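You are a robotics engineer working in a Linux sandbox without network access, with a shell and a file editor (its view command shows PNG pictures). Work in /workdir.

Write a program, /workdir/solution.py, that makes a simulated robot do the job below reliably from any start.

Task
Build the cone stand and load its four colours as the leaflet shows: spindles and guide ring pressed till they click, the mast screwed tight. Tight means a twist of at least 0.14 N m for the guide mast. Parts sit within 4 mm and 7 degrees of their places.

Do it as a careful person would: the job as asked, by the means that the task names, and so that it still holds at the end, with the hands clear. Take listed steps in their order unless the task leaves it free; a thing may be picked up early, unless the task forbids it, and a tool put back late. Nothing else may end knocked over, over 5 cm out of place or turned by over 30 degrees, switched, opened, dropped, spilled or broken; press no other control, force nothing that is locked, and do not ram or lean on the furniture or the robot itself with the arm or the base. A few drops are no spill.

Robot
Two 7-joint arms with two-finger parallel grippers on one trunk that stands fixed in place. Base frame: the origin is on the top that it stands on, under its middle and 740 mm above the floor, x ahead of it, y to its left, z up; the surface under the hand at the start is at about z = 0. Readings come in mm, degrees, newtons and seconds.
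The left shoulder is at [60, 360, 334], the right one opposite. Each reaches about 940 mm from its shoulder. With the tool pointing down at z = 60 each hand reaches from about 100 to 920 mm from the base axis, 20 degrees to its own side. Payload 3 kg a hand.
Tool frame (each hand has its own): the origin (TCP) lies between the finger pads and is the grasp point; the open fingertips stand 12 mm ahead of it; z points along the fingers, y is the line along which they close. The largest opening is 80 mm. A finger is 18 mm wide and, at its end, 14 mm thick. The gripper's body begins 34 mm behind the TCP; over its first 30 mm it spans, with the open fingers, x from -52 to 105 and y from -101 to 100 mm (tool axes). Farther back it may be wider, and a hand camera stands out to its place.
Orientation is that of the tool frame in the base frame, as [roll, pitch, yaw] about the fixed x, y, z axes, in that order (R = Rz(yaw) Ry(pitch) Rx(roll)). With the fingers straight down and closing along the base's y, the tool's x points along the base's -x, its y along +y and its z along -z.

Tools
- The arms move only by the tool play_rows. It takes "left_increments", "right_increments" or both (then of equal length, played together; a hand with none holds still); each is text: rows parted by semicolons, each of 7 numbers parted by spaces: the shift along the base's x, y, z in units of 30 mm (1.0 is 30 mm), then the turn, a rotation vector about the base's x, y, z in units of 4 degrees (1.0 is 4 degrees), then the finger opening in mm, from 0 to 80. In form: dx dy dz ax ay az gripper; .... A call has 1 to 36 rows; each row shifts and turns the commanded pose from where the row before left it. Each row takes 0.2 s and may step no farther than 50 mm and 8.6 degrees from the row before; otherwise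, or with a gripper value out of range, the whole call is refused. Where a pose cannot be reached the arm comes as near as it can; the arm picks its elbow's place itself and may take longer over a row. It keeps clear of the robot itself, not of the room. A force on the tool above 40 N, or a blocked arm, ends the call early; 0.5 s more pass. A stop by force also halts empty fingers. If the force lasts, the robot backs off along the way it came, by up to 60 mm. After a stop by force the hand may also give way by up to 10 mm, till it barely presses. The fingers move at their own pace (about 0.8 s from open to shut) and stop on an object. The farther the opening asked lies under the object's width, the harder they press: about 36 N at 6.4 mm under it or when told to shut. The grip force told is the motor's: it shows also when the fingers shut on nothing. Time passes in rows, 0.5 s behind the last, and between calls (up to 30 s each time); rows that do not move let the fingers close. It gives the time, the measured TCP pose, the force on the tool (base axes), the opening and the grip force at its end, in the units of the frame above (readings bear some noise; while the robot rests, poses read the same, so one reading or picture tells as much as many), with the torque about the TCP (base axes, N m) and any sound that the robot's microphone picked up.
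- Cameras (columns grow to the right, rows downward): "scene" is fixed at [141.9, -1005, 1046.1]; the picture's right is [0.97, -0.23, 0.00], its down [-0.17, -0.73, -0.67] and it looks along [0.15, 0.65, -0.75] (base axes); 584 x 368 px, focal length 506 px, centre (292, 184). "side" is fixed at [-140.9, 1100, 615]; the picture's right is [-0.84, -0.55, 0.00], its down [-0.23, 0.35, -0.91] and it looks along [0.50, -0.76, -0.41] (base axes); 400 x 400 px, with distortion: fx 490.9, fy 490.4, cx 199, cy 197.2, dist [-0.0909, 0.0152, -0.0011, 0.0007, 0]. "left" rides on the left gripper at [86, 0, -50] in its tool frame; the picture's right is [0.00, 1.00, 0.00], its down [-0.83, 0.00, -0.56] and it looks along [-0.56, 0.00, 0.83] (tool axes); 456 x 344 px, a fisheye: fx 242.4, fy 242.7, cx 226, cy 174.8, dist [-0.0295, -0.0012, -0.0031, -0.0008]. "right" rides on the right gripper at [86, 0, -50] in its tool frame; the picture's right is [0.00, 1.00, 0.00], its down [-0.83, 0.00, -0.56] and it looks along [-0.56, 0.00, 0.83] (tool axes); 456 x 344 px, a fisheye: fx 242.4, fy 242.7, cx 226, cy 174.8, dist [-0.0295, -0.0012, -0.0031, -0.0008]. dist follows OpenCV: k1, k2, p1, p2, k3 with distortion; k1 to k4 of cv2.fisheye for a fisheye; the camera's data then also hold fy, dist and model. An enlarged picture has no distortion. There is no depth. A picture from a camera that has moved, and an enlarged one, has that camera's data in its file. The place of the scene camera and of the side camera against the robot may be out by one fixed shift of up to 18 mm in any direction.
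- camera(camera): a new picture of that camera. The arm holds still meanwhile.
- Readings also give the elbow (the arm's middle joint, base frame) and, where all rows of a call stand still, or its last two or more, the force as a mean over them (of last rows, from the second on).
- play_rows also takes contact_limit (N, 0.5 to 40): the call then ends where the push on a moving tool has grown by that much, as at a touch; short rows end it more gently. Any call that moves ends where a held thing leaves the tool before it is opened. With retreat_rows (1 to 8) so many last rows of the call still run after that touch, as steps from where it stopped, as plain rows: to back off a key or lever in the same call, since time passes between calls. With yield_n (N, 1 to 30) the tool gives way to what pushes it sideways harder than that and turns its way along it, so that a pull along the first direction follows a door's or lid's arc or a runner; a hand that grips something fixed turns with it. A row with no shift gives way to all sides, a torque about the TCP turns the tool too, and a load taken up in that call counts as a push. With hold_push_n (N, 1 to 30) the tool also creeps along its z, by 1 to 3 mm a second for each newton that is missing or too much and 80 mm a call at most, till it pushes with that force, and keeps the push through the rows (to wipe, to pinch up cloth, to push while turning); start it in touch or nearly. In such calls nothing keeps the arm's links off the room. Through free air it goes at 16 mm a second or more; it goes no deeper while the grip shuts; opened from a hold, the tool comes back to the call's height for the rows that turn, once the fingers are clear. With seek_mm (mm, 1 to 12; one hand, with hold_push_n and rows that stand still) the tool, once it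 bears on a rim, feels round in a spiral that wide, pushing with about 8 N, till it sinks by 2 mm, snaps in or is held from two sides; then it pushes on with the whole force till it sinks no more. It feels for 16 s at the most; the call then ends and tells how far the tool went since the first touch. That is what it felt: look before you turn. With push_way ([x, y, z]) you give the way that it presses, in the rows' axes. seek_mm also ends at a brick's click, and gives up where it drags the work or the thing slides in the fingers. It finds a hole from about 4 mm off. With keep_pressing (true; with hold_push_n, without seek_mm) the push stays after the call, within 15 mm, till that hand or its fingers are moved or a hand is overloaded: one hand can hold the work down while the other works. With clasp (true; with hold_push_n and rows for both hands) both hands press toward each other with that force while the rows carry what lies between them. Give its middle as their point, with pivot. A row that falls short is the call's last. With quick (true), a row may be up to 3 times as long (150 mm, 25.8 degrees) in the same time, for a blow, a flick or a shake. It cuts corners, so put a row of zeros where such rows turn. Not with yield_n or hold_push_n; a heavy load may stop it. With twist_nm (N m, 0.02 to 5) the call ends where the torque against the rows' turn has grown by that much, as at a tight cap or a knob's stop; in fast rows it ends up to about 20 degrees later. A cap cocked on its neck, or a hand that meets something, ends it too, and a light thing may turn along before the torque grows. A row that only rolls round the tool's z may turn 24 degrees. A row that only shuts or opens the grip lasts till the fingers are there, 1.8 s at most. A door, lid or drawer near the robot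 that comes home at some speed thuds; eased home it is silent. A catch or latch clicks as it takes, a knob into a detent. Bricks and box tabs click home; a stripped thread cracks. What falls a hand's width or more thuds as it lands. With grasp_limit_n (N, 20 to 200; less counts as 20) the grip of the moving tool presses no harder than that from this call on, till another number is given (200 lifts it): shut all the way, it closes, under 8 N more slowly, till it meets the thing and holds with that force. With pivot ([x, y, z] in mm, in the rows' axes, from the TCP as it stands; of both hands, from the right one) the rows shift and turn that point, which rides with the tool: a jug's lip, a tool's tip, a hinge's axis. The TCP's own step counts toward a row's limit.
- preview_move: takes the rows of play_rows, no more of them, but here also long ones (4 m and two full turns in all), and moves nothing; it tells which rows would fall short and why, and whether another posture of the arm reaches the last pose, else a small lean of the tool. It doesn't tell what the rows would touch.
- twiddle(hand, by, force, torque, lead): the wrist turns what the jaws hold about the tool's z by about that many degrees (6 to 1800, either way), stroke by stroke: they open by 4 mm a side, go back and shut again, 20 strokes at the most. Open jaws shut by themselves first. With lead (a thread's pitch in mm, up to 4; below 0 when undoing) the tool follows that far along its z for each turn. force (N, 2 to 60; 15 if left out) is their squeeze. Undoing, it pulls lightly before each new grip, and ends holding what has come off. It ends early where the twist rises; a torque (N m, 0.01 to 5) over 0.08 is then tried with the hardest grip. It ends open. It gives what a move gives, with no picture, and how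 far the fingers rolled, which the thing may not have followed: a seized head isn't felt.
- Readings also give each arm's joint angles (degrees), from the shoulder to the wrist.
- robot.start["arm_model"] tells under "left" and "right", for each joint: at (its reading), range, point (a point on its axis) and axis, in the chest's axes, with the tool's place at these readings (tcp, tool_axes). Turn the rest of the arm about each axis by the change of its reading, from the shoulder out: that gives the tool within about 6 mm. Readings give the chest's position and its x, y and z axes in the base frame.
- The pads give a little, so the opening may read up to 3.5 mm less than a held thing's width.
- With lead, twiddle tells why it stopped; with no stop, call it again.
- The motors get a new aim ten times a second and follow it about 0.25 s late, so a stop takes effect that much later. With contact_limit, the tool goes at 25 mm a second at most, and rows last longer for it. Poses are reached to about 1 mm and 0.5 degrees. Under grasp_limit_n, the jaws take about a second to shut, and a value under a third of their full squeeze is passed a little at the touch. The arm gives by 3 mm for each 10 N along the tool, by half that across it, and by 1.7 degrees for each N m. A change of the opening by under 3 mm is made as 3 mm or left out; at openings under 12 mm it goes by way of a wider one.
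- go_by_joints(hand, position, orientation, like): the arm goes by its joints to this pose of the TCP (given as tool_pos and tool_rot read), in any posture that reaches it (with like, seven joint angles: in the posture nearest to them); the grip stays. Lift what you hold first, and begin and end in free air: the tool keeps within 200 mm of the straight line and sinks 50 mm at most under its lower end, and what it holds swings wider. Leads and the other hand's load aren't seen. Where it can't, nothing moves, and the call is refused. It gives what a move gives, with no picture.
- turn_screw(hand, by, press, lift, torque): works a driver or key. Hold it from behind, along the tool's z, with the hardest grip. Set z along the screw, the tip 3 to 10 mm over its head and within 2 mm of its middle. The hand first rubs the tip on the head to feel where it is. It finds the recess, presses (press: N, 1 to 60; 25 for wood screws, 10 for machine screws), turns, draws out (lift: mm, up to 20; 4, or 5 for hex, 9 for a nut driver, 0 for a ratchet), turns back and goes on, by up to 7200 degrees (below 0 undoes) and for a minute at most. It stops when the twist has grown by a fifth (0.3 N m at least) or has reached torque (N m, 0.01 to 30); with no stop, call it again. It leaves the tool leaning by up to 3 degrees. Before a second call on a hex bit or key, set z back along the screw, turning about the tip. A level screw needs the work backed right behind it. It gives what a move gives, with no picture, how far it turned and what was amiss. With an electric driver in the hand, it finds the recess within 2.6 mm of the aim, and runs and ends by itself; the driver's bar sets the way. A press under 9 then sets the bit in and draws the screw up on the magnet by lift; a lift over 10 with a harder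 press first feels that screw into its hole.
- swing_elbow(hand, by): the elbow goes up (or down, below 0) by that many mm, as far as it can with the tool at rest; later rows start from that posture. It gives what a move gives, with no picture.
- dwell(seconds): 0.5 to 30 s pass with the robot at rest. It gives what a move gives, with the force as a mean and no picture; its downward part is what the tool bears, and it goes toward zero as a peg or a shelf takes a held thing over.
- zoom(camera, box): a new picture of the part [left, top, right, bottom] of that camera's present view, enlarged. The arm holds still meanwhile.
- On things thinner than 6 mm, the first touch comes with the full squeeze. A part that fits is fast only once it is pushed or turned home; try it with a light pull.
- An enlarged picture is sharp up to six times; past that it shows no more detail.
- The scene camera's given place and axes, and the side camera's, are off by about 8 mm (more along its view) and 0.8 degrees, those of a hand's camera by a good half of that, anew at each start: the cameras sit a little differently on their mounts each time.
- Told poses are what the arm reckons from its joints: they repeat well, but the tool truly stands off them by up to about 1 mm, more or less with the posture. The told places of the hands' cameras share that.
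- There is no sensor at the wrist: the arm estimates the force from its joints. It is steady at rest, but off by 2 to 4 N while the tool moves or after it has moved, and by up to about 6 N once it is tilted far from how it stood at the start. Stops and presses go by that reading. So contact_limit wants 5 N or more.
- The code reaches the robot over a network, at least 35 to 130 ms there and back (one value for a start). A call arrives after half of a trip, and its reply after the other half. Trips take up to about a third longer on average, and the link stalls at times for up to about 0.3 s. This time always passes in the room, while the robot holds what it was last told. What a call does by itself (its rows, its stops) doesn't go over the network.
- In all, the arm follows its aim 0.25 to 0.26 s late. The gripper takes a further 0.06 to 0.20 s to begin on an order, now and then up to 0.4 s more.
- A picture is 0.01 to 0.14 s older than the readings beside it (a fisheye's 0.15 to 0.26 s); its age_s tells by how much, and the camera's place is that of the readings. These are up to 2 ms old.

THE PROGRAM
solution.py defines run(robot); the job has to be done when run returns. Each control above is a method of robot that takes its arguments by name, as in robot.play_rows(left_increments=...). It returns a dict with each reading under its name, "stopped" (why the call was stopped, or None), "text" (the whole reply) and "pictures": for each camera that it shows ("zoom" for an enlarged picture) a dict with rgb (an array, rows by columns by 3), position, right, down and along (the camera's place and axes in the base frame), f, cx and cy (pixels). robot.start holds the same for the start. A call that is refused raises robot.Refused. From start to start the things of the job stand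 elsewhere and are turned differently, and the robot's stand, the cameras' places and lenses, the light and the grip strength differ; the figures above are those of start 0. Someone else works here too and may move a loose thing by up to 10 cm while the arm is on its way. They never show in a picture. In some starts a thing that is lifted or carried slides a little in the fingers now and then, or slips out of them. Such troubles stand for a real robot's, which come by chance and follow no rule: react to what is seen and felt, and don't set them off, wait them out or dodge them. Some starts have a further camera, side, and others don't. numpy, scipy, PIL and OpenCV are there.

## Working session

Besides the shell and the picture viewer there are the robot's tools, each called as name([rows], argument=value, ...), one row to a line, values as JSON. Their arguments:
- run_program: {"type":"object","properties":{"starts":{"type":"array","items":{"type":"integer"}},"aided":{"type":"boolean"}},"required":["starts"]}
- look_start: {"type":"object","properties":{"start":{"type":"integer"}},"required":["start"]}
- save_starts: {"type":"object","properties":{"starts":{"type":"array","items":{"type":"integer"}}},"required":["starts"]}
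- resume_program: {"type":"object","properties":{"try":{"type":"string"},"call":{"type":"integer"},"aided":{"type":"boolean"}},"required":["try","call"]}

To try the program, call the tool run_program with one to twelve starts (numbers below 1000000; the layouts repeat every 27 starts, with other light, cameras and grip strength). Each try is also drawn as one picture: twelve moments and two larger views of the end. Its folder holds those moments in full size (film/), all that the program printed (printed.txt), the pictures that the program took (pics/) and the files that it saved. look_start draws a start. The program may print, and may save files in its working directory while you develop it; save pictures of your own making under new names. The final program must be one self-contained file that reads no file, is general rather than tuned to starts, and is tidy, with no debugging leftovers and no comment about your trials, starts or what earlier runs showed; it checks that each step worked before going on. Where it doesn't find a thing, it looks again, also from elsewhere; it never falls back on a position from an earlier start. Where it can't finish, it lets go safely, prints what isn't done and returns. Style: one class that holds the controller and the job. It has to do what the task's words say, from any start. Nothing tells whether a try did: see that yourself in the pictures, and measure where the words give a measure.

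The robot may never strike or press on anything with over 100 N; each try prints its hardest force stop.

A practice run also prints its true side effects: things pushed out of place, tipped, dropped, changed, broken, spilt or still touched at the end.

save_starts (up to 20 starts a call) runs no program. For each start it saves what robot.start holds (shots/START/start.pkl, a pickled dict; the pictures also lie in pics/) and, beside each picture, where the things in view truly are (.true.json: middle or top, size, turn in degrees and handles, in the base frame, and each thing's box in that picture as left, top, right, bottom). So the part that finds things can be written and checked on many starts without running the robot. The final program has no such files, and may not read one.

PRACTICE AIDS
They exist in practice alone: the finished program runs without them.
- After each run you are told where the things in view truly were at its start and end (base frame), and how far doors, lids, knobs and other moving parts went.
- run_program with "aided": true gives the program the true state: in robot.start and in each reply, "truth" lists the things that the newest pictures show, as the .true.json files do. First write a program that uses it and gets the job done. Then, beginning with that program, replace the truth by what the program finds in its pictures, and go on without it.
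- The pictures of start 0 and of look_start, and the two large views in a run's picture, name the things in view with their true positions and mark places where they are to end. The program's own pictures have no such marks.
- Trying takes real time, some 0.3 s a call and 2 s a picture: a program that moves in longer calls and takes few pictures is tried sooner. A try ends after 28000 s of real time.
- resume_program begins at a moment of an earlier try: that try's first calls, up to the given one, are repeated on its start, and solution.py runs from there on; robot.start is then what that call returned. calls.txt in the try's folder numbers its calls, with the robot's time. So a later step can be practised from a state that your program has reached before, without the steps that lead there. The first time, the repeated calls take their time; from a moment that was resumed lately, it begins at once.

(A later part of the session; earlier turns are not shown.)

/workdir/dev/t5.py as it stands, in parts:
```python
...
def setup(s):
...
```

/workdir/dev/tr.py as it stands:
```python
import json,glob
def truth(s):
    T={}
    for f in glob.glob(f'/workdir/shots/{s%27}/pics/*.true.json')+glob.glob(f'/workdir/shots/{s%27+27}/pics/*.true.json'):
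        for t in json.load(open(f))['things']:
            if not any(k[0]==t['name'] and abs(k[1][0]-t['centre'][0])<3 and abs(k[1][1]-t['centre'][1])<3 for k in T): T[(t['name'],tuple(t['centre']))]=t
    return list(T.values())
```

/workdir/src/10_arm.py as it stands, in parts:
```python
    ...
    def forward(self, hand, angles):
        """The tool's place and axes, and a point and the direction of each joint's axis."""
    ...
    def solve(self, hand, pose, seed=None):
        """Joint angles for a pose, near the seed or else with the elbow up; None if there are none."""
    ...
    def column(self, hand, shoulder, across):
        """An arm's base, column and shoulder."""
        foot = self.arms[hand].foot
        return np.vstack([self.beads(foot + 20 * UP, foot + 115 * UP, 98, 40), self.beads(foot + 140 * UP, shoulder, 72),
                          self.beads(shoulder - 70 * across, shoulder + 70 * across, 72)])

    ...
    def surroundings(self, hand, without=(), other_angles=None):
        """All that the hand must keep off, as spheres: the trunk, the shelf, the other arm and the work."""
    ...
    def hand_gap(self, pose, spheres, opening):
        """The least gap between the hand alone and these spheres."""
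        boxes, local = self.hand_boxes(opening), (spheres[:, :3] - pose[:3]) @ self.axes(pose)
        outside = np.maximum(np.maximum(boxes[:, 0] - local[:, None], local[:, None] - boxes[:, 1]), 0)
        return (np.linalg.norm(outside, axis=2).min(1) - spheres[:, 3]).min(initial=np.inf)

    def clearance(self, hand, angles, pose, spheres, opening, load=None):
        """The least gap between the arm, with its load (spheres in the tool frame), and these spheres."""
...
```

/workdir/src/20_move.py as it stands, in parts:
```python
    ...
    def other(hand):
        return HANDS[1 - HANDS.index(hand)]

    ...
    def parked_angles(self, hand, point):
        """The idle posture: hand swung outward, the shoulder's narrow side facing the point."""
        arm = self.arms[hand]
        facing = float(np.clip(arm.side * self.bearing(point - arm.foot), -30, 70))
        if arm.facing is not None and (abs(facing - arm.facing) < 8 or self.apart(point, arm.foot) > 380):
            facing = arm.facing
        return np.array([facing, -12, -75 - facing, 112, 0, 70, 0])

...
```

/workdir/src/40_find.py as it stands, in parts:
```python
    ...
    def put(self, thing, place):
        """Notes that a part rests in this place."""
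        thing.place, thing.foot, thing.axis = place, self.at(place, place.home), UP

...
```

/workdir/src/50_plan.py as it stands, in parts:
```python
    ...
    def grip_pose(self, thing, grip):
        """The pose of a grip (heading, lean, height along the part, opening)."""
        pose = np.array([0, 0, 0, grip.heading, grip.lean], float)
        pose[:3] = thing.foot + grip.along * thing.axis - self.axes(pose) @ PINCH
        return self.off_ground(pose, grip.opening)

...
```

```bash
cd /workdir; cat src/50_plan.py
```

```text
    # ------------------------------------------------------------------ choosing grips and placings

    def grip_pose(self, thing, grip):
        """The pose of a grip (heading, lean, height along the part, opening)."""
        pose = np.array([0, 0, 0, grip.heading, grip.lean], float)
        pose[:3] = thing.foot + grip.along * thing.axis - self.axes(pose) @ PINCH
        return self.off_ground(pose, grip.opening)

    def fingertips(self, pose, opening):
        corners = [[x, side * y, 12] for x in (-9, 9) for side in (-1, 1) for y in (0, opening / 2, opening / 2 + 14)]
        return pose[:3] + corners @ self.axes(pose).T

    def off_ground(self, pose, opening):
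        """The pose, raised till the fingertips are clear of the table and the slabs."""
        tips = self.fingertips(pose, opening)
        return self.raised(pose, max(0, self.ground(tips) + 2.2 - tips[:, 2].min()))

    def hover_pose(self, thing, pose):
        """The pose over a grip from which the part is looked at."""
        spheres = self.placed(thing.kind, thing.foot, thing.axis)
        return self.raised(pose, max((spheres[:, 2] + spheres[:, 3]).max() + 38, 120, pose[2] + 50) - pose[2])

    def holding(self, thing, along, place, axes):
        """How a part lies in the tool frame once the fingers have centred it."""
        axis = self.unit(thing.axis @ axes * [1, 0, 1])
        foot = (thing.foot + along * thing.axis - place) @ axes * [1, 0, 1] - along * axis
        return SimpleNamespace(thing=thing, foot=foot, axis=axis, spoke=thing.spoke @ axes)

    @staticmethod
    def carried(held, place, axes):
        """The foot and axis of a held part in the base frame."""
        return place + axes @ held.foot, axes @ held.axis

    @staticmethod
    def lean_for(held, place):
        """The hand's lean at which a held part has the tilt that a place asks for."""
        slant = np.degrees(np.arctan2(held.axis[0], -held.axis[2]))
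        return slant - np.sign(slant) * place.tilt

    def held_pose(self, held, place, heading, foot):
        """The pose that brings a held part's foot to a point; the ring's spokes go square to the plate."""
        pose = np.array([0, 0, 0, heading, self.lean_for(held, place)])
        if held.thing.kind == "ring":
            pose[3] += self.wrap(self.slabs["plate"][2] - self.bearing(self.axes(pose) @ held.spoke), 45)
        pose[:3] = foot - self.axes(pose) @ held.foot
        return pose

    def place_poses(self, held, place, heading):
        """The pose over a place and the one at which the part is let go."""
        last = self.held_pose(held, place, heading, self.at(place, place.home))
        over = self.raised(last, place.entry - place.home + 32)
        if held.thing.kind == "pad" and place is held.thing.goal:
            last[2] = PAD_RELEASE
        return over, self.off_ground(last, PARTS[held.thing.kind]["opening"])

    def suits(self, held, place):
        """Whether a part can be put in a place as it lies in the fingers."""
        only_stood_up = not place.tilt and (place is not held.thing.goal or held.thing.kind in PIN_IN_BLOCK)
        return abs(self.lean_for(held, place)) <= (65 if only_stood_up else 45)

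    def finishes(self, held):
        """Whether a part can also be made fast as it lies in the fingers. The mast is turned about the tool's axis."""
        lean = abs(self.lean_for(held, held.thing.goal))
        if held.thing.kind == "mast":
            return lean <= 3 and abs(held.foot[0]) < 8 and 140 < held.foot[2] < 169
        return lean <= 45

    def free_spots(self, hand, thing, near, room):
        """Points of the table with this much room round them, in easy reach of a hand, the best first."""
        spheres, spots = np.vstack([self.slab_spheres(), self.standing([thing])]), []
        for point in itertools.product(range(240, 541, 50), range(-575, 576, 50)):
            gap = (np.linalg.norm(spheres[:, :2] - point, axis=1) - spheres[:, 3]).min()
            if gap > room and 330 < self.apart(point, self.arms[hand].foot) < 620 and self.apart(point, near) > 50:
                spots.append((max(0, room + 70 - gap) + 0.1 * self.apart(point, near), point))
        return [np.array([*point, 0.0]) for _, point in sorted(spots)]

    def lying_places(self, hand, held, near, spheres):
        """Places to lay a part, each with a heading, from which it can be taken at the slant that stands it up."""
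        part = PARTS[held.thing.kind]
        (height, tilt), half = part["lying"], part["outline"][-1][1] / 2
        for spot in self.free_spots(hand, held.thing, near, half + 20):
            for heading in range(0, 360, 60):
                outward = -self.yawed(heading)[:, 0]
                again = np.array([*(spot + (part["grips"][0] - half) * outward)[:2], height + 12, heading, 42.0])
                if self.cost(hand, held.thing, self.raised(again, 100), again, spheres, part["opening"])[0] < 15:
                    place = self.new_place("table", (spot - half * outward)[:2], height + 60, height, tilt)
                    yield place, [heading + 180 * (held.axis[0] > 0)]

    def destinations(self, hand, held, near, spheres):
        """Groups of places, each with the hand's headings: the part's seat, places to stand it, places to lay it."""
        thing = held.thing
        yield [(thing.goal, self.slabs["plate"][2] + np.arange(0, 360, 45 if thing.kind == "ring" else 15))]
        if thing.kind in PIN_IN_BLOCK:
            yield [(self.slot(thing.kind, hole), self.slabs["block"][2] + np.arange(0, 360, 30))
                   for hole in self.empty_holes("block")]
        else:
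            yield [(self.new_place("table", spot[:2], 45, 0), np.arange(0, 360, 30))
                   for spot in self.free_spots(hand, thing, near, 105 if thing.kind == "ring" else 65)[:4]]
        if PARTS[thing.kind]["lying"]:
            yield itertools.islice(self.lying_places(hand, held, near, spheres), 8)

    def cost(self, hand, thing, over, last, spheres, opening):
        """What speaks against going straight down from one pose to another, and the joint angles at the first."""
        poses = self.between(hand, over, last, (1, 0.75, 0.4, 0), False)
        gap, angles = self.sweep(hand, poses[:1], None, spheres, opening)
        if gap > 1:
            more, angles = self.sweep(hand, poses[1:], angles, spheres, opening)
            gap = min(gap, more)
        if gap <= 1:
            return np.inf, None
        column = self.arms[self.other(hand)].foot
        crowding = max(0, 280 - self.apart(last, column)) * (1.0 if abs(last[1]) > abs(column[1]) else 0.4)
        repeats = sum(12 + 25 * (abs(self.wrap(last[3] - old[3])) < 25) for used, old in thing.tried
                      if used == hand and self.apart(last, old) < 40)
        return (2 * max(0, 15 - gap) + np.maximum(15 - self.joint_room(hand, angles), 0).sum()
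                + max(0, 55 - angles[3]) / 2 + abs(angles[6]) / 40 + max(0, abs(last[4]) - 45) + crowding + repeats), angles

    def placings(self, hand, held, near, spheres):
        """The ways (cost, place, heading, pose over the place) to put a held part down, the best first."""
        for rank, group in enumerate(self.destinations(hand, held, near, spheres)):
            ways, detours = [], rank or not self.finishes(held)
            for place, headings in group:
                for heading in headings if self.suits(held, place) else ():
                    over, last = self.place_poses(held, place, heading)
                    cost = self.cost(hand, held.thing, over, last, spheres, PARTS[held.thing.kind]["opening"])[0]
                    if cost < np.inf:
                        ways.append((DETOUR * detours + cost, place, heading, over))
            yield from sorted(ways, key=lambda way: way[0])[:6]

    def ways_to_grip(self, thing):
        """The headings, heights along a part and openings that may do for it, each with what speaks against it."""
        part, tilt = PARTS[thing.kind], self.tilt(thing.axis)
        first = self.bearing(thing.axis) if tilt else 0 if thing.place is None else self.slabs[thing.place.slab][2]
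        for turn in range(0, 360, 15):
            skew = np.sin(np.radians(tilt)) * abs(self.wrap(turn, 180))
            for rank, along in enumerate(part["grips"] if tilt else part["grips"][:1]) if skew < 46 else ():
                yield first + turn, along, part["opening"] + 10 * (skew > 31), skew + 10 * rank
                if skew < 16 and thing.place is None:
                    yield first + turn, along, 2 * self.radius(thing.kind, along) + 9, skew + 10 * rank + 15

    def grips(self, hand, thing, lean, spheres):
        """The grips with which a hand at this lean can close on a part and has room to square it, the best first."""
        own, found = self.placed(thing.kind, thing.foot, thing.axis), []
        near = spheres[np.linalg.norm(spheres[:, :3] - thing.foot, axis=1) < 330]
        for heading, along, opening, dislike in self.ways_to_grip(thing):
            grip = SimpleNamespace(hand=hand, heading=heading, lean=lean, along=along, opening=min(opening, 80))
            pose = self.grip_pose(thing, grip)
            if ((thing.foot + along * thing.axis)[2] < self.fingertips(pose, 0)[:, 2].min() + 2
                    or any(self.hand_gap(self.raised(pose, up), own, grip.opening) < 1 for up in (0, 15, 35))
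                    or self.hand_gap(pose, near, grip.opening) < 1):
                continue
            grip.over, grip.held = self.hover_pose(thing, pose), self.holding(thing, along, pose[:3], self.axes(pose))
            turned = self.placed(thing.kind, *self.carried(grip.held, pose[:3], self.axes(pose)))
            if min(self.gap(turned, near), self.gap((turned + own) / 2, near)) < min(0, self.gap(own, near)) - 3:
                continue
            if lean > 40 and self.solve(hand, grip.over) is None:
                grip.over, dislike = self.raised(pose, 50), dislike + 10
            cost, grip.angles = self.cost(hand, thing, grip.over, pose, spheres, grip.opening)
            grip.cost = cost + dislike
            found.append(grip)
        return sorted((grip for grip in found if grip.cost < np.inf), key=lambda grip: grip.cost)

    def choose_grip(self, thing):
        """The grip with which a part can best be taken up and brought to its seat, or else nearer to that."""
        upright, least, best, placings = self.tilt(thing.axis) == 0, np.inf, None, {}
        scenes = {hand: self.surroundings(hand, [thing], self.parked_angles(self.other(hand), thing.foot)) for hand in HANDS}
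        starts = [((0.4 * abs(lean) + 0.01 * lean ** 2 if upright else 0.1 * (42 - lean)) + 4 * (lean < 0)
                   + 6 * (self.arms[hand].facing is not None), hand, lean)
                  for hand in HANDS for lean in (0, 12, 22, 32, 42, -12, -22)]
        for prior, hand, lean in sorted(starts):
            for grip in self.grips(hand, thing, lean, scenes[hand])[:4 if upright else 10] if prior < least else ():
                key = (hand, grip.along, round(self.lean_for(grip.held, thing.goal) / 5))
                if prior + grip.cost < least and key not in placings:
                    placings[key] = list(itertools.islice(self.placings(hand, grip.held, thing.foot, scenes[hand]), 2))
                for cost, _, _, target in placings.get(key, ()):
                    if prior + grip.cost + cost < least and all(
                            self.route(hand, grip.over, grip.angles, goal, scenes[hand], load)[0] is not None
                            for goal, load in ((self.home(hand), None), (target, self.load(grip.held)))):
                        least, best = prior + grip.cost + cost, grip
        if best is None:
            raise self.Trouble("no hand can get at the %s" % thing.name)
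        return best

    def choose_placing(self, hand, to_seat=True):
        """The place, the heading and the pose over it for the part that a hand holds."""
        held, pose, spheres = self.arms[hand].held, self.pose(hand), self.surroundings(hand)
        for _, place, heading, over in self.placings(hand, held, pose, spheres):
            if ((to_seat or place is not held.thing.goal)
                    and self.route(hand, pose, self.joints(hand), over, spheres, self.load(held))[0] is not None):
                return place, heading, over
        raise self.Trouble("there is nowhere to put the %s" % held.thing.name)
```

```bash
cd /workdir; cat src/60_job.py; cat dev/hooks.py dev/drop.py dev/mk.sh dev/lg.sh
```

```text
    # ------------------------------------------------------------------ taking parts up

    def holder(self, thing):
        return next((hand for hand in HANDS if self.arms[hand].held and self.arms[hand].held.thing is thing), None)

    def held_foot(self, hand):
        return self.carried(self.arms[hand].held, *self.measured(hand))[0]

    def fit_spokes(self, view, ring):
        """The way of one of the ring's spokes, from its eight eyes, and how well they fit."""
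        frame = self.frame_along(ring.axis)
        eyes = np.vstack([self.circle(self.yawed(angle) @ [EYE_CIRCLE, 0, EYE_TOP], radius, 12)
                          for angle in range(0, 360, 45) for radius in (2, 5)])
        edges = np.c_[ring.foot + eyes[:, :3] @ frame.T, eyes[:, 3:] @ frame.T]
        _, turned, score = self.match([(view, edges[self.in_sight(view, edges[:, :3])])], ring.foot,
                                      [*self.level_freedoms(1.5), [0, 0, 0, *(24 * ring.axis)]])
        return turned @ frame[:, 0], score

    def look_closely(self, hand, thing):
        """Measures a part that the hand hovers over."""
        part = PARTS[thing.kind]
        middle = self.middle(thing.kind, thing.foot, thing.axis)
        view = self.look(hand, middle, part["frame"])
        tilt = self.tilt(thing.axis)
        freedoms = self.level_freedoms(12, 8 * (tilt > 30)) + self.tips(thing.axis, 6) * (0 < tilt <= 30)
        foot, axis, score = self.recognise([view], thing, thing.foot, thing.axis, freedoms)
        if score < 0.9 * part["sure"]:
            self.forget(thing, middle)
            raise self.Trouble("the %s is not where it was" % thing.name)
        thing.foot, thing.axis = foot, axis
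        if thing.kind == "ring":
            thing.spoke, score = self.fit_spokes(view, thing)
            if score < 0.4:
                raise self.Trouble("the ring's spokes are not clear")

    def approach(self, thing):
        """Brings a hand over a part, following it if it has been moved. Returns the grip and its pose."""
        for _ in range(4):
            grip, expected = self.choose_grip(thing), thing.foot
            hand, opening = grip.hand, grip.opening
            thing.tried.append((hand, grip.over))
            self.park(self.other(hand), thing.foot)
            self.arms[hand].opening = opening
            self.travel(hand, grip.over)
            self.refresh(self.look(hand))
            if self.apart(thing.foot, expected) < 14:
                self.look_closely(hand, thing)
                pose = self.grip_pose(thing, grip)
                way_down = [self.raised(pose, share * (grip.over[2] - pose[2])) for share in (1, 0.5, 0.2, 0)]
                if self.sweep(hand, way_down, self.joints(hand), self.surroundings(hand, [thing]), opening)[0] > 0:
                    return grip, pose
        raise self.Trouble("no hand got over the %s" % thing.name)

    def descend(self, hand, pose, contact_limit):
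        """Gets right over a pose and goes down to it, or till the hand touches."""
        self.leg(hand, self.raised(pose, max(self.pose(hand)[2] - pose[2] - 5, 10)))
        self.glide(hand, pose, contact_limit=contact_limit)

    def grasp(self, thing):
        """Closes a hand on a part where it is. Returns the hand."""
        grip, pose = self.approach(thing)
        hand, part = grip.hand, PARTS[thing.kind]
        self.descend(hand, pose, 12)
        if not self.arrived(hand, pose):
            raise self.Trouble("the %s hand met something on its way down to the %s" % (hand, thing.name))
        self.set_opening(hand, part["squeeze"])
        self.call("dwell", seconds=0.7)
        if thing.kind != "pad" and abs(self.state[hand + "_width"] + 1 - 2 * self.radius(thing.kind, grip.along)) > 6:
            self.set_opening(hand, grip.opening)
            raise self.Trouble("the fingers missed the %s" % thing.name)
        self.arms[hand].held = self.holding(thing, grip.along, *self.measured(hand))
        self.forget(thing, pose[:3])
        return hand

    def lose(self, hand):
        """Notes that the part has left the hand."""
        arm = self.arms[hand]
        thing, arm.held = arm.held.thing, None
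        self.forget(thing, self.measured(hand)[0])
        raise self.Trouble("the %s slipped out of the %s hand" % (thing.name, hand))

    def check_grip(self, hand):
        """Makes sure that the fingers still have their part: by their opening or, for the soft pad, by sight."""
        held = self.arms[hand].held
        if held is not None and held.thing.kind == "pad":
            self.check_hold(hand)
        elif held is not None and self.call("dwell", seconds=1.0)[hand + "_width"] < 4:
            self.lose(hand)

    def check_hold(self, hand):
        """Looks at how the part lies in the fingers now."""
        held = self.arms[hand].held
        thing, (foot, axis) = held.thing, self.carried(held, *self.measured(hand))
        view = self.look(hand, self.middle(thing.kind, foot, axis), PARTS[thing.kind]["frame"] + 12)
        if view.opening < 4:
            self.lose(hand)
        place, axes = view.tool
        closing, pinch = axes[:, 1], place + axes @ PINCH
        aside = [*(2 * closing), 0, 0, 0]
        foot, axis, _ = self.fit_part([view], thing, foot, axis, [aside, [0, 0, 30, 0, 0, 0]], reluctance=0.06)
        slides = [[*(8 * axis), 0, 0, 0], [*(5 * np.cross(closing, axis)), 0, 0, 0], [0, 0, 0, *(16 * closing)], aside]
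        foot, axis, score = self.fit_part([view], thing, foot, axis, slides, pinch, reluctance=0.06)
        if thing.kind == "pad" and self.state[hand + "_grasp_force"] < PAD_GRIP:
            if score < 0.45 or (pinch - self.middle("pad", foot, axis))[2] > 14:
                self.lose(hand)
        if score < 0.4:
            if thing.kind != "pad":
                self.check_grip(hand)
            raise self.Trouble("it is not clear how the %s lies in the fingers" % thing.name)
        held.foot, held.axis = (foot - place) @ axes, axis @ axes

    # ------------------------------------------------------------------ putting parts down

    def present(self, hand, to_seat=True):
        """Brings the held part over a place and measures both. Returns the place and the heading."""
        held = self.arms[hand].held
        for _ in range(4):
            place, heading, over = self.choose_placing(hand, to_seat)
            held.thing.tried.append((hand, over))
            self.travel(hand, over)
            self.refresh(self.look(hand))
            self.check_hold(hand)
            now = self.place_poses(held, place, heading)[0]
            if self.suits(held, place) and self.apart(now, over) < 10 and abs(now[4] - over[4]) < 6:
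                return place, heading
        raise self.Trouble("the %s could not be brought over its place" % held.thing.name)

    def sight_pin(self, hand, place):
        """Measures a held pin's tip and its hole in one picture, if the camera can take in both. Returns the hole."""
        held, hole = self.arms[hand].held, self.at(place, place.entry)
        foot, axis = self.carried(held, *self.measured(hand))
        view = self.look(hand, (foot + hole) / 2 + 8 * UP, 26)
        if not self.in_sight(view, hole):
            return hole
        hole, score = self.fit_hole(view, hole, 4)
        tip, _, fit = self.fit_part([view], held.thing, foot, axis, self.level_freedoms(3), least_shown=0.15)
        if min(score, fit) < GOOD_FIT:
            raise self.Trouble("the %s's tip or its hole is not clear" % held.thing.name)
        held.foot = (tip - view.tool[0]) @ view.tool[1]
        return hole

    def nudge(self, hand, shift, count=1, **options):
        return self.rows(hand, [(np.asarray(shift, float) / count, np.zeros(3))] * count, **options)

    def lower(self, hand, place, heading, foot):
        """Lowers the held part straight down till its foot is at a point or it touches. Returns what is left."""
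        self.descend(hand, self.held_pose(self.arms[hand].held, place, heading, foot), 10)
        return self.held_foot(hand)[2] - foot[2]

    def enter_hole(self, hand, place, heading):
        """Sets a pin's tip into its hole, dabbing round the point where that is seen if need be."""
        hole, name = self.sight_pin(hand, place), self.arms[hand].held.thing.name
        if self.lower(hand, place, heading, hole + 3 * UP) > 2:
            raise self.Trouble("the %s touched down early" % name)
        for offset in np.vstack([self.circle(np.zeros(3), *ring) for ring in DAB_RINGS])[:, :3]:
            for _ in range(2):
                miss = (hole + offset - self.held_foot(hand)) * [1, 1, 0]
                if np.linalg.norm(miss) > 0.6:
                    self.nudge(hand, miss)
            self.nudge(hand, (hole - self.held_foot(hand) - 4.5 * UP) * UP, 7, contact_limit=6)
            if self.held_foot(hand)[2] < hole[2] - 2.5:
                return
            self.nudge(hand, 3 * UP)
        raise self.Trouble("the %s did not find its hole" % name)

    def set_down(self, hand, place, heading):
        """Sets the held part into its hole, over its pin or onto the table."""
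        held = self.arms[hand].held
        if held.thing.kind in PIN_IN_BLOCK and place.slab != "table":
            self.enter_hole(hand, place, heading)
            self.nudge(hand, (max(place.home + 1, place.entry - 8) - self.held_foot(hand)[2]) * UP, 5, contact_limit=6)
        elif held.thing.kind == "ring" and place.slab != "table":
            self.lower(hand, place, heading, self.at(place, place.entry - 4))
        else:
            last = self.place_poses(held, place, heading)[1]
            if self.lower(hand, place, heading, self.carried(held, last[:3], self.axes(last))[0] - UP) > 13:
                raise self.Trouble("the %s did not go down to its place" % held.thing.name)

    def press_home(self, hand):
        """Pushes the held part down till it clicks."""
        thing = self.arms[hand].held.thing
        seeking = dict(seek_mm=4) if thing.kind == "ring" else {}
        for force in (22, 30, 30):
            text = self.rest(hand, 8, hold_push_n=force, push_way=[0, 0, -1], **seeking)["text"]
            thing.fast = any(sound in text.partition("heard")[2] for sound in ("snap", "click"))
            if thing.fast:
                return
        if self.held_foot(hand)[2] > thing.goal.entry - 2.5:
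            raise self.Trouble("the %s did not go onto its seat" % thing.name)

    def tighten(self, hand):
        """Screws the held mast in till the twist tells that it is tight; the fingers end open."""
        arm, mast = self.arms[hand], self.arms[hand].held.thing
        knob = mast.goal.home + PARTS["mast"]["grips"][0] + PINCH[2] + 2
        for turn in (360, 1800, 1800, 1800):
            reply = self.call("twiddle", hand=hand, by=turn, force=15, lead=MAST_PITCH, torque=MAST_TWIST)
            arm.aim, arm.opening = self.measured(hand), reply[hand + "_width"]
            mast.fast = "rose to the torque" in reply["text"]
            if mast.fast:
                return
            if abs(knob - arm.aim[0][2]) > 3:
                self.nudge(hand, (knob - arm.aim[0][2]) * UP, 4, contact_limit=8)

    def let_go(self, hand, place):
        """Opens the fingers round a part that is in its place and lifts the hand off it."""
        arm = self.arms[hand]
        thing, (foot, axis) = arm.held.thing, self.carried(arm.held, *self.measured(hand))
        arm.held = None
        if place.slab == "table":
            thing.foot, thing.axis = np.array([*foot[:2], place.home]), axis if place.tilt else UP
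        else:
            self.put(thing, place)
        self.set_opening(hand, PARTS[thing.kind]["opening"])
        pose = self.pose(hand)
        self.leg(hand, self.raised(pose, max(self.hover_pose(thing, pose)[2], 135) - pose[2]), speed=15.0)

    def check_seat(self, hand, thing):
        """Looks whether a part is on its seat and home."""
        seat = thing.goal
        view = self.look(hand, self.middle(thing.kind, thing.foot, UP), PARTS[thing.kind]["frame"] + 8)
        foot, _, score = self.fit_part([view], thing, self.at(seat, seat.home + 3), UP, self.level_freedoms(3, lift=12),
                                       reluctance=0.04)
        if score < 0.4:
            self.forget(thing, foot)
            raise self.Trouble("the %s is not on its seat" % thing.name)
        home = foot[2] < seat.home + 3
        thing.done = {"mast": home and thing.fast, "pad": True, "cone": home}.get(thing.kind, home or thing.fast)
        if not thing.done:
            thing.foot[2] = max(foot[2], seat.home)
            raise self.Trouble("the %s is not home" % thing.name)

    # ------------------------------------------------------------------ the job

    def advance(self, thing):
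        """Takes a part from wherever it is onto its seat, or else to a place from which that can be done."""
        hand, place = self.holder(thing), None
        if hand is None:
            if thing.foot is None:
                self.search(thing)
                if thing.place is thing.goal and thing.kind in ("pad", "cone"):
                    return self.check_seat(next(hand for hand in HANDS if self.arms[hand].facing is None), thing)
            start, hand = thing.place, self.grasp(thing)
            if start is thing.goal and thing.kind != "cone":
                place = start
            else:
                rise = 45 + (0 if start is None else start.entry - start.home)
                self.leg(hand, self.raised(self.pose(hand), rise), speed=14.0)
        if place is None:
            self.check_hold(hand)
            place, heading = self.present(hand)
            self.set_down(hand, place, heading)
        final = place is thing.goal and self.finishes(self.arms[hand].held)
        if final and thing.kind == "mast":
            self.tighten(hand)
        elif final and thing.kind in ("spindle", "ring"):
            self.press_home(hand)
        self.let_go(hand, place)
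        if final:
            self.check_seat(hand, thing)

    def back_off(self):
        """Lifts the working hand, with whatever it holds, clear of the work."""
        for hand in HANDS:
            arm, pose = self.arms[hand], self.pose(hand)
            low = pose[2] if arm.held is None else min(pose[2], self.held_foot(hand)[2])
            if arm.facing is None and low < 200:
                with contextlib.suppress(self.Trouble):
                    self.glide(hand, self.raised(pose, max(CARRY_FLOOR - low, 0) + 20), contact_limit=20)

    def persist(self, step, *arguments, until=lambda: True):
        """Does a step till it has worked, backing off each time that it fails."""
        for _ in range(MAX_ATTEMPTS):
            try:
                step(*arguments)
                if until():
                    return
            except self.Trouble as trouble:
                print("Trying again:", trouble)
                self.back_off()
        raise self.Stuck("too many attempts at one step")

    def assign_seats(self):
        """Gives each part its seat on the plate, the cones as the leaflet shows."""
        for kind, part in PARTS.items():
            things = [thing for thing in self.things if thing.kind == kind]
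            if kind == "cone":
                things.sort(key=lambda cone: self.colour_plan.index(cone.tint))
            for thing, point in zip(things, CORNERS if len(things) > 1 else [(0.0, 0.0)]):
                thing.goal = self.new_place("plate", point, part["entry"], part["home"])

    def build(self):
        self.persist(self.survey)
        self.assign_seats()
        for hand in reversed(HANDS):
            self.persist(self.calibrate, hand)
        for thing in self.things:
            if thing.foot is None:
                self.persist(self.search, thing)
        order = sorted(self.things, key=lambda thing: (list(PARTS).index(thing.kind), -thing.goal.point[0], -thing.goal.point[1]))
        for thing in order:
            self.persist(self.advance, thing, until=lambda: thing.done)

    def clear_hand(self, hand):
        """Puts down what a hand may still hold and takes it away from the work."""
        arm = self.arms[hand]
        if arm.held is not None:
            with contextlib.suppress(self.Trouble):
                place, heading = self.present(hand, to_seat=False)
                self.set_down(hand, place, heading)
                self.let_go(hand, place)
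        if arm.held is not None:
            pose = self.pose(hand)
            self.glide(hand, self.raised(pose, 14 - pose[2]), contact_limit=8)
            arm.held = None
            self.set_opening(hand, 80)
        if arm.facing is None:
            self.withdraw(hand)

    def run(self):
        try:
            self.build()
        except self.Stuck as reason:
            print("Stopping:", reason)
        for hand in HANDS:
            with contextlib.suppress(self.Trouble):
                self.clear_hand(hand)
        undone = [thing.name for thing in self.things if not thing.done]
        print("Not done: " + ", ".join(undone) if undone else "The cone stand is built and loaded.")


def run(robot):
    ConeStand(robot).run()


# ======== development hooks ========
import pickle as _pk, traceback as _tb, time as _time, copy as _copy
np.set_printoptions(precision=1, suppress=True, linewidth=200)
_CALLS = []; _LOG = []; _VIEWS = []; _N = [0]; _FITS = []
def _log(*a):
    _LOG.append('%3d ' % _N[0] + ' '.join(str(x) for x in a))
_call = ConeStand.call
def _call2(self, name, **k):
    _N[0] += 1
    r = _call(self, name, **k)
    t = r['text']
    extra = [l for l in t.split('\n') if any(w in l for w in ('heard', 'stopped', 'out of reach', 'went since', 'rolled', 'fall'))]
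    h = k.get('hand') or ('left' if 'left_increments' in k else 'right')
    _CALLS.append("%d %s %s t=%.1f %s F%s w%.1f g%.1f %s" % (_N[0], name, h, r["t"], np.array(r[h + "_tool_pos"]), r[h + "_contact_force"], r[h + "_width"], r[h + "_grasp_force"], {a: b for a, b in k.items() if "incr" not in a and a not in ("hand", "like")}))
    if extra or name == 'twiddle':
        _log('  !', name, h, 't=%.0f' % r['t'], np.array(r[h + '_tool_pos']), 'F', r[h + '_contact_force'], 'T', r[h + '_wrist_torque'], 'w', r[h + '_width'], r[h + '_grasp_force'], ' | '.join(extra)[:330])
    return r
ConeStand.call = _call2
_look = ConeStand.look
def _look2(self, hand, point=None, radius=None):
    v = _look(self, hand, point, radius)
    held = self.arms[hand].held
    _VIEWS.append(dict(n=_N[0], hand=hand, pic=v.lens, tool=v.tool, width=v.opening, truth=self.state.get('truth'), tag=_tb.extract_stack()[-2].name,
                       joints={h: self.joints(h) for h in HANDS}, facing={h: self.arms[h].facing for h in HANDS},
                       snap=_copy.deepcopy(dict(things=self.things, slabs=self.slabs, held=held,
                                               err=self.arms[hand].camera_error, white=self.arms[hand].white, exposure=self.arms[hand].exposure))))
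    return v
ConeStand.look = _look2
_TN = {'mast': 'guide mast', 'spindle': 'cone spindle', 'pad': 'felt pad', 'cone': 'embroidery cone', 'ring': 'guide ring'}
def _true(self, thing, foot, axis):
    T = [t for t in (self.state.get('truth') or []) if _TN[thing.kind] in t['name']]
    if not T or foot is None: return ''
    mid = self.middle(thing.kind, foot, axis)
    t = min(T, key=lambda t: np.linalg.norm(mid - t['centre']))
    return 'true-est %s tilt %s/%.0f' % (t['centre'] - mid, t['tilt'], self.tilt(axis))
def _wrap(name, after=None):
    f = getattr(ConeStand, name)
    def g(self, *a, **k):
        try:
            r = f(self, *a, **k)
        except (ConeStand.Trouble, ConeStand.Stuck) as e:
            if not getattr(e, 'seen', 0): e.seen = 1; _log('TROUBLE', name, e, '' if not _FITS else 'fit %.2f' % _FITS[-1][2])
            raise
        if after: after(self, r, *a, **k)
        return r
    setattr(ConeStand, name, g)
_wrap('fit_part', lambda s, r, *a, **k: _FITS.append(r))
_wrap('survey', lambda s, r: _log('survey', s.slabs['plate'], s.slabs['block'], s.slabs['sheet'], s.colour_plan, [t.name for t in s.things if t.foot is None]))
_wrap('calibrate', lambda s, r, h: _log('cal', h, s.arms[h].camera_error, s.slabs['plate']))
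_wrap('choose_grip', lambda s, r, t: _log('GRIP', t.name, t.foot, '' if t.axis[2] == 1 else np.round(t.axis, 2).tolist(), r.hand, '%.0f %.0f %.0f c%.0f' % (r.heading, r.lean, r.along, r.cost), 't=%.0f' % s.state['t']))
_wrap('choose_placing', lambda s, r, *a, **k: _log('  to', r[0].slab, np.array(r[0].point), r[0].tilt, r[2][3:]))
_wrap('look_closely', lambda s, r, h, t: _log('  close', t.foot, '%.2f' % _FITS[-1][2], _true(s, t, t.foot, t.axis)))
_wrap('grasp', lambda s, r, t, *a, **k: _log('  picked', s.state[r + '_width'], s.state[r + '_grasp_force']))
_wrap('press_home', lambda s, r, h, *a, **k: _log('  pressed', s.held_foot(h)))
_wrap('set_down', lambda s, r, h, *a, **k: _log('  set down', s.held_foot(h)))
_wrap('sight_pin', lambda s, r, h, p: _log('  pin hole', r - s.at(p, p.entry), 'tip %.2f' % _FITS[-1][2], s.arms[h].held.foot))
def _gl(s, r, h, goal, *a, **k):
    d = s.pose(h) - goal; d[3] = s.wrap(d[3])
    if np.abs(d).max() > 2 and not r['stopped']: _log('  off pose', h, d, s.state[h + '_contact_force'], s.joints(h))
_wrap('glide', _gl)
_wrap('advance'); _wrap('lose'); _wrap('present'); _wrap('persist')
_wrap('search', lambda s, r, t: _log('  FOUND', t.name, t.foot, np.round(t.axis, 2).tolist(), t.place and t.place.slab, '%.2f' % _FITS[-1][2], _true(s, t, t.foot, t.axis)))
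_wrap('move_slab', lambda s, r, n, p: _log('  slab', n, p) if s.colour_plan else None)
_wrap('find_standing', lambda s, r, v, ts: _log('  refound', [(t.name, t.foot) for t in r]) if r and s.things[0].goal else None)
def _nh(s, r, h):
    held = s.arms[h].held
    _log('  hold', held.thing.kind, held.foot, '%.1f' % np.degrees(np.arctan2(held.axis[0], -held.axis[2])), '%.2f' % _FITS[-1][2], _true(s, held.thing, *s.carried(held, *s.measured(h))), 'w', s.state[h + '_width'], s.state[h + '_grasp_force'])
_wrap('check_hold', _nh)
_wrap('check_seat', lambda s, r, h, t: _log('  seat fit', _FITS[-1][0] - t.foot, '%.2f' % _FITS[-1][2], _true(s, t, t.foot, t.axis)))
def run(robot):
    c = ConeStand(robot); t0 = _time.process_time(); t1 = _time.time()
    try:
        c.run()
    except Exception:
        _log(_tb.format_exc()); print(_tb.format_exc()[-200:])
    _log('cpu', _time.process_time() - t0, 'real', _time.time() - t1, 't', c.state['t'])
    open('log.txt', 'w').write('\n'.join(_LOG) + '\n')
    open("all.txt", "w").write("\n".join(_CALLS))
    _pk.dump(dict(views=_VIEWS, start={k: v for k, v in robot.start.items()}), open('data.pkl', 'wb'))


# ---- dev only: lets go of things on purpose in mid-carry, to practise the recovery
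_rng = np.random.default_rng(int(_time.time() * 1000) % 100000)
_DROP = {}
_leg = ConeStand.leg
def _leg2(self, hand, goal, swing=False, speed=40.0):
    arm = self.arms[hand]
    if swing and arm.held is not None and _DROP.get(id(arm.held.thing), 0) < _PLAN.get(arm.held.thing.kind, 0) and _rng.random() < _CHANCE[arm.held.thing.kind]:
        _DROP[id(arm.held.thing)] = _DROP.get(id(arm.held.thing), 0) + 1
        mid = self.between(hand, self.pose(hand), goal, [_rng.uniform(0.05, 1)], True)[0]
        _leg(self, hand, mid, True, speed)
        _log('DROP', arm.held.thing.name, self.held_foot(hand))
        self.set_opening(hand, 80); self.call('dwell', seconds=1.0)
        self.lose(hand)
    return _leg(self, hand, goal, swing, speed)
ConeStand.leg = _leg2
_PLAN = dict(mast=1, spindle=1, pad=1, cone=1, ring=1); _CHANCE = dict(mast=0.6, spindle=0.5, pad=0.3, cone=0.4, ring=0.6)
_persist = ConeStand.persist
def _persist2(self, step, *a, **k):
    try:
        return _persist(self, step, *a, **k)
    except ConeStand.Stuck as e:
        if step.__name__ == 'g' and a and hasattr(a[0], 'kind'):
            _log('GAVE UP', a[0].name, e); raise
        raise
ConeStand.persist = _persist2
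cd /workdir; cat src/*.py dev/hooks.py > solution.py; python -m py_compile solution.py && echo built
# usage: lg.sh run from to
awk -v a=${2:-0} -v b=${3:-9999} '$1+0>=a && $1+0<=b && $1 ~ /^[0-9]+$/' /workdir/runs/$1*/log.txt | grep -v "  slab " | sed -e 's/; the commanded pose.*//' -e 's/play_rows //' -e 's/stopped in row [0-9]* ([a-z]* hand)://' -e 's/the force on the tool changed by as much as was asked/TOUCH/' -e 's/  */ /g' | cut -c1-${W:-210}
```

```bash
cd /workdir; cat dev/t13.py; cat dev/t5.py; cat dev/off.py; sed -n 55,75p src/30_see.py
```

```text
from t5 import *
for s in map(int,sys.argv[1:]):
    c=setup(s)
    if c is None: continue
    for th in c.things[:-1]: c.put(th,th.goal)
    th=c.things[-1]; out=[]
    if th.foot is None: continue
    for h in G['HANDS']:
        sc=c.surroundings(h,[th],c.parked_angles(c.other(h),th.foot))
        for ln in (0,12,22,32,42,-12,-22):
            g=c.grips(h,th,ln,sc)
            if g:
                p=next(c.placings(h,g[0].held,th.foot,sc),None)
                out.append('%s%d:%.0f+%s'%(h[0].upper(),ln,g[0].cost,'%.0f'%p[0] if p else '-'))
    print(s,th.foot[:2],'d%.0f'%c.apart(th.foot,c.arms['right'].foot),' '.join(out))
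from off import *
from tr import truth
np.set_printoptions(precision=0,suppress=True,linewidth=160)
def setup(s):
    st=pickle.load(open(f'/workdir/shots/{s}/start.pkl','rb')); c=make(st); U=truth(s)
    g=lambda n:[t for t in U if n in t['name']]
    b=g('base')[0]; c.slabs['plate']=np.array([*b['centre'][:2],b['yaw']+90.])
    if g('leaflet'):
        l=g('leaflet')[0]; a=l['yaw']+90; c.slabs['sheet']=np.array([*(l['centre'][:2]-96*c.yawed(a)[:2,0]),a])
    pins=g('mast')+g('cone spindle')
    p=pins[0]; a=p['yaw']+90
    if not g('mast'): return None
    c.slabs['block']=np.array([*(p['centre'][:2]-100*c.yawed(a)[:2,0]),a])
    for th,sl in zip(c.things[:5],(100,50,0,-50,-100)): c.put(th,c.slot(th.kind,(float(sl),0.)))
    for th,t in zip(c.things[5:9],g('pad')): th.foot=np.array([*t['centre'][:2],0.])
    for th in c.things[9:]:
        t=g(th.tint+' embroidery' if th.kind=='cone' else 'guide ring')
        if t: th.foot=np.array([*t[0]['centre'][:2],0.])
    c.colour_plan=list(G['COLOURS']); c.assign_seats()
    return c
def dest(c,g):
    h=g.hand; th=g.held.thing
    sc=c.surroundings(h,[th],c.parked_angles(c.other(h),th.foot))
    return next(c.placings(h,g.held,th.foot,sc))
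if __name__=='__main__':
  for s in map(int,sys.argv[1:]):
    c=setup(s)
    if c is None: continue
    c.arms['left'].facing=0.; out=[]; t0=time.time()
    for th in c.things:
        if th.foot is None: out.append('?'); continue
        try:
            g=c.choose_grip(th); h=g.hand; d=dest(c,g)
            out.append('%s%s%d%s'%(th.kind[0],h[0].upper(),g.lean,'' if d[1] is th.goal else '>'+d[1].slab)+(' %s c%.0f'%(th.foot[:2],g.cost) if th.kind=='ring' else ''))
            c.arms[h].facing=None; o=c.other(h); c.arms[o].facing=c.parked_angles(o,th.foot)[0]
        except c.Trouble as e: out.append('FAIL %s %s'%(th.kind,th.foot))
        c.put(th,th.goal)
    print(s,' '.join(out),round(time.time()-t0),flush=True)
import sys,pickle,glob,numpy as np,cv2,time
from types import SimpleNamespace
from scipy.spatial.transform import Rotation
def build():
    src=''.join(open(f).read() for f in sorted(glob.glob('/workdir/src/*.py')))
    G={'__name__':'sol'}; exec(compile(src,'sol','exec'),G); return G
G=build()
def make(start):
    class Refused(Exception): pass
    return G['ConeStand'](SimpleNamespace(start=start,Refused=Refused))
def mkview(c,hand,pic,tool,width=80):
    c.state[hand+'_tool_pos']=tool[0]; c.state[hand+'_tool_rot']=Rotation.from_matrix(tool[1]).as_euler('xyz',degrees=True); c.state[hand+'_width']=width
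    return c.view(hand,pic)
def draw(c,v,edges,k=1.0,im=None,col=(0,255,0)):
    if im is None:
        im=cv2.resize(np.ascontiguousarray(v.lens['rgb'][:,:,::-1]),None,fx=k,fy=k,interpolation=cv2.INTER_CUBIC); im=(255*(im/255.)**0.65).astype(np.uint8)
    for u in c.project(v,edges[:,:3]):
        if np.abs(u).max()<2000: cv2.circle(im,tuple(((u+.5)*k*16-8).astype(int)),12,col,-1,cv2.LINE_AA,4)
    return im
def grid(ims,cols,out):
    H=max(i.shape[0] for i in ims); W=max(i.shape[1] for i in ims)
    ims=[cv2.copyMakeBorder(i,0,H-i.shape[0],0,W-i.shape[1],0) for i in ims]
    while len(ims)%cols: ims.append(ims[0]*0)
    cv2.imwrite(out,np.vstack([np.hstack(ims[r:r+cols]) for r in range(0,len(ims),cols)]))
UP=np.array([0,0,1.])
def loadrun(r):
    r=sorted(glob.glob('/workdir/runs/%s*'%r))[0]
    d=pickle.load(open(r+'/data.pkl','rb')); return d
def upgrade(c,s):
    """old snapshots -> new API"""
    slabs={'table':np.zeros(3),'plate':s['plate'],'block':s['block'],'sheet':s['sheet']}; c.slabs=slabs
    for i,t in enumerate(s['things']):
        P=G['PARTS'][t.kind]; t.tried=[]; t.lost_at=None
        t.goal=c.new_place('plate',tuple(map(float,t.seat)) if t.seat is not None else (G['CORNERS'][(i-1)%4] if t.kind not in('mast','ring') else (0.,0.)),P['entry'],P['home'])
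        t.place=t.goal if t.seat is not None else (c.slot(t.kind,(float(t.slot),0.)) if t.slot is not None else None)
    s['slabs']=slabs
def restore(d,e,c=None):
    import copy
    c=c or make(d['start']); s=copy.deepcopy(e['snap']); h=e['hand']
    if 'slabs' not in s: upgrade(c,s)
    c.things,c.slabs=s['things'],s['slabs']
    for a in c.arms.values(): a.held=None
    for k,j in e.get('joints',{}).items(): c.state[k+'_joint angles']=j; c.arms[k].facing=e['facing'][k]
    c.arms[h].held=s['held']; c.arms[h].camera_error=s['err']; c.arms[h].white=s['white']; c.arms[h].exposure=s.get('exposure',1.0)
    return c,mkview(c,h,e['pic'],e['tool'],e['width'])
def at(d,n): return [e for e in d['views'] if e['n']==n][0]
np.set_printoptions(precision=2,suppress=True,linewidth=160)
        return np.concatenate([cv2.remap(image, part[..., 0], part[..., 1], cv2.INTER_LINEAR) for part in parts])

    def tint(self, view, name):
        """How well each pixel has this colour, from 0 to 1."""
        if name not in view.tints:
            middle, slack, saturations, brightnesses = TINTS[name]
            hue, saturation, brightness = cv2.split(view.hsv)
            view.tints[name] = np.float32(np.interp(np.abs(self.wrap(hue - middle)), (slack / 2, slack), (1, 0))
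                                          * np.interp(saturation, saturations, (0, 1, 1, 0))
                                          * np.interp(brightness, brightnesses, (0, 1, 1, 0)))
        return view.tints[name]

    def tint_at(self, view, name, points):
        """The mean of a colour over those of the points that are in sight."""
        values = self.sample(self.tint(view, name), self.project(view, points)[None])[0]
        seen = self.in_sight(view, points)
        return float(values[seen].mean()) if seen.any() else 0.0

    def in_sight(self, view, points):
        """Which points lie in the picture, with no finger before them."""
        pixels, (place, turn) = self.project(view, points), view.tool
```

```bash
cd /workdir; diff <(grep -n "def column" -A6 src/10_arm.py) <(grep -n "def column" -A6 dev/src_v1/10_arm.py); ls runs | tail -20; cat runs/024*/printed.txt | head -80
```

```text
1,7d0
< 149:    def column(self, hand, shoulder, across):
< 150-        """An arm's base, column and shoulder."""
< 151-        foot = self.arms[hand].foot
< 152-        return np.vstack([self.beads(foot + 20 * UP, foot + 115 * UP, 98, 40), self.beads(foot + 140 * UP, shoulder, 72),
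< 153-                          self.beads(shoulder - 70 * across, shoulder + 70 * across, 72)])
< 154-
< 155-    def arm_spheres(self, hand, angles):
021_start7
021_start8
021_start9
022_start11
022_start12
022_start13
022_start3
022_start4
022_start9
023_start14
023_start15
023_start16
023_start17
023_start18
023_start19
023_start20
023_start21
023_start22
023_start23
024_start14
```

```bash
cd /workdir/dev; python t13.py 9; grep -n "ring" ../runs/022_start9/log.txt | head; grep -n "GRIP guide ring" ../runs/02[0-3]*/log.txt | cut -c1-160
```

```text
9 [ 202. -391.] d145 L42:163+6 L-12:154+3 L-22:139+4
../runs/021_start1/log.txt:119:422 GRIP guide ring [ 272.3 -396.3    0. ] left [105.   0.]
../runs/021_start10/log.txt:127:436 GRIP guide ring [ 263.3 -435.5    0. ] left [105. -12.]
../runs/021_start10/log.txt:131:441 GRIP guide ring [ 263.3 -435.5    0. ] left [105. -12.]
../runs/021_start10/log.txt:135:446 GRIP guide ring [ 263.3 -435.5    0. ] left [105. -12.]
../runs/021_start10/log.txt:139:451 GRIP guide ring [ 263.3 -435.5    0. ] left [105. -12.]
../runs/021_start4/log.txt:129:431 GRIP guide ring [ 269.3 -425.7    0. ] left [105. -12.]
../runs/021_start4/log.txt:133:436 GRIP guide ring [ 269.3 -425.7    0. ] left [105. -12.]
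../runs/021_start4/log.txt:139:441 GRIP guide ring [ 269.3 -425.7    0. ] left [105. -12.]
../runs/021_start4/log.txt:143:443 GRIP guide ring [ 269.3 -425.7    0. ] left [105. -12.]
../runs/021_start5/log.txt:131:433 GRIP guide ring [ 329.8 -441.7    0. ] left [120. -22.]
../runs/021_start7/log.txt:134:444 GRIP guide ring [ 223.5 -440.5    0. ] left [225.  32.]
../runs/021_start7/log.txt:138:449 GRIP guide ring [ 223.5 -440.5    0. ] left [225.  32.]
../runs/021_start7/log.txt:142:453 GRIP guide ring [ 223.5 -440.5    0. ] left [225.  32.]
../runs/021_start7/log.txt:146:462 GRIP guide ring [ 223.5 -440.5    0. ] left [225.  32.]
../runs/021_start8/log.txt:121:414 GRIP guide ring [ 249.5 -302.7    0. ] left [105.   0.]
../runs/021_start8/log.txt:128:425 GRIP guide ring [ 244.4 -301.4    0. ] left [135.   0.]
../runs/022_start3/log.txt:210:685 GRIP guide ring [ 366.5 -408.3    0. ]  left 105 -12 17 c0 t=1297
../runs/022_start3/log.txt:220:720 GRIP guide ring [ 381.1 -357.6    0. ]  right 180 12 17 c3 t=1370
../runs/023_start14/log.txt:204:580 GRIP guide ring [ 465.7 -399.8    0. ]  right 180 0 17 c0 t=1027
../runs/023_start15/log.txt:166:494 GRIP guide ring [ 381.6 -388.2    0. ]  left 120 -12 17 c0 t=912
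../runs/023_start17/log.txt:173:518 GRIP guide ring [ 405.8 -442.1    0. ]  right 165 0 17 c5 t=986
../runs/023_start19/log.txt:173:651 GRIP guide ring [ 381.8 -446.     0. ]  right 165 12 17 c1 t=1235
../runs/023_start20/log.txt:177:529 GRIP guide ring [ 452.3 -411.2    0. ]  right 180 0 17 c0 t=1002
../runs/023_start21/log.txt:163:490 GRIP guide ring [ 343.6 -440.8    0. ]  right 165 12 17 c8 t=888
../runs/023_start22/log.txt:190:799 GRIP guide ring [ 360.9 -442.8    0. ]  right 165 12 17 c5 t=1502
../runs/023_start22/log.txt:197:826 GRIP guide ring [ 357.  -445.4    0. ]  right 135 12 17 c19 t=1559
../runs/023_start23/log.txt:156:484 GRIP guide ring [ 210.8 -403.7    0. ]  right 165 42 17 c12 t=913
```

```bash
cd /workdir/dev; cat > t23.py <<'E'
from t5 import *
s=int(sys.argv[1]); c=setup(s)
for th in c.things[:-1]: c.put(th,th.goal)
th=c.things[-1]; h='right'
sc=c.surroundings(h,[th],c.parked_angles(c.other(h),th.foot))
for ln in (32,42,50):
  for hd in range(120,240,15):
    g=SimpleNamespace(hand=h,heading=hd,lean=ln,along=17,opening=44); p=c.grip_pose(th,g); a=c.solve(h,p)
    if a is None: print(ln,hd,'no ik'); continue
    _,_,pts,ax=c.forward(h,a)
    print(ln,hd,a,'col %.0f'%c.hand_gap(p,c.column(h,pts[1],ax[1]),44),'all %.0f'%c.clearance(h,a,p,sc,44),'scene %.0f'%c.hand_gap(p,sc,44))
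E
python t23.py 9; python t13.py 23 7 1 10 4 8; sed -n 156,175p ../runs/023_start23/log.txt | cut -c1-200
```

```text
32 120 no ik
32 135 no ik
32 150 no ik
32 165 no ik
32 180 no ik
32 195 no ik
32 210 no ik
32 225 no ik
42 120 [-27.  14.   0. 171.  36.  38.  -4.] col 4 all 4 scene 243
42 135 [-23.  14.   0. 170.  24.  39.  -2.] col -3 all -3 scene 222
42 150 [-18.  14.   0. 169.  13.  39.  -1.] col -5 all -5 scene 205
42 165 [-13.  14.   0. 169.   2.  39.  -0.] col -2 all -2 scene 195
42 180 [ -8.  14.  -0. 169.  -9.  39.   1.] col -4 all -4 scene 183
42 195 [ -3.  14.  -0. 169. -20.  39.   2.] col -4 all -4 scene 177
42 210 [  1.  14.  -0. 170. -32.  38.   3.] col 1 all 1 scene 162
42 225 [  5.  14.   0. 172. -44.  38.   5.] col -7 all -7 scene 164
50 120 [-31.  18.  -0. 166.  31.  46.  -3.] col 13 all 6 scene 248
50 135 [-26.  19.   0. 164.  20.  47.  -1.] col 10 all 6 scene 225
50 150 [-20.  19.   0. 164.  11.  48.  -1.] col 11 all 6 scene 208
50 165 [-13.  19.   0. 163.   2.  48.  -0.] col 14 all 6 scene 194
50 180 [ -7.  19.  -0. 163.  -7.  48.   0.] col 12 all 6 scene 182
50 195 [ -1.  19.  -0. 164. -17.  47.   1.] col 10 all 6 scene 171
50 210 [  5.  18.  -0. 165. -27.  47.   2.] col 12 all 6 scene 152
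50 225 [ 10.  18.   0. 167. -38.  46.   4.] col -2 all -2 scene 150
23 [ 226. -397.] d170 R42:9+6 L0:132+2 L12:136+3 L22:125+4 L32:112+6 L42:110+6 L-12:112+3 L-22:111+6
7 [ 224. -435.] d180 R42:8+6 L22:112+4 L32:102+6 L42:100+6 L-22:112+7
1 [ 273. -391.] d215 R32:8+6 R42:1+6 L0:65+2 L12:66+3 L22:66+4 L32:65+6 L42:65+6 L-12:66+3 L-22:66+6
10 [ 270. -433.] d222 R22:14+4 R32:7+6 R42:0+6 R-22:18+6 L12:62+3 L22:60+4 L32:59+6 L42:59+6 L-12:58+3 L-22:59+6
4 [ 278. -417.] d225 R22:13+4 R32:6+6 R42:0+6 R-22:18+4 L12:58+3 L22:56+4 L32:56+6 L42:55+6 L-12:55+3 L-22:56+5
8 [ 245. -302.] d194 R32:12+6 R42:5+7 L0:36+2 L12:35+3 L22:35+4 L32:35+6 L42:35+6 L-12:36+3 L-22:36+4
484 GRIP guide ring [ 210.8 -403.7    0. ]  right 165 42 17 c12 t=913
495   close [ 225.7 -396.1    0. ] 0.64 true-est [ 0.3 -0.9  0. ] tilt 0/0
499   picked 21.3 39.2
502   hold ring [-12.9   0.9  16.2] 42.6 0.74 true-est [-0.4 -0.4  0.6] tilt 0/0 w 21.3 38.3
502   to plate [0. 0.] 0.0 [256.8  42.6]
507   slab plate [316.5  18.8  -2.4]
508   hold ring [-12.4   0.7  15.8] 42.0 0.68 true-est [ 0.4 -0.2  0.4] tilt 0/1 w 21.3 37.9
510   set down [316.2  19.2 173. ]
511   ! play_rows right t=975 [316.8  20.1 185.2] F [0.3, 1.0, -0.7] T [0.43, -0.21, -0.02] w 21.3 38.1 the right tool went since the first touch: [-0.3, -0.2, -1.0] | heard: snap | stopped in row 8 (
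511   pressed [315.8  18.8 165.2]
515   seat fit [-0.6  0.3  0.6] 0.67 true-est [-0.5  0.2  0. ] tilt 0/0
519 cpu 74.173476181 real 970.6990795135498 t 988.1
```

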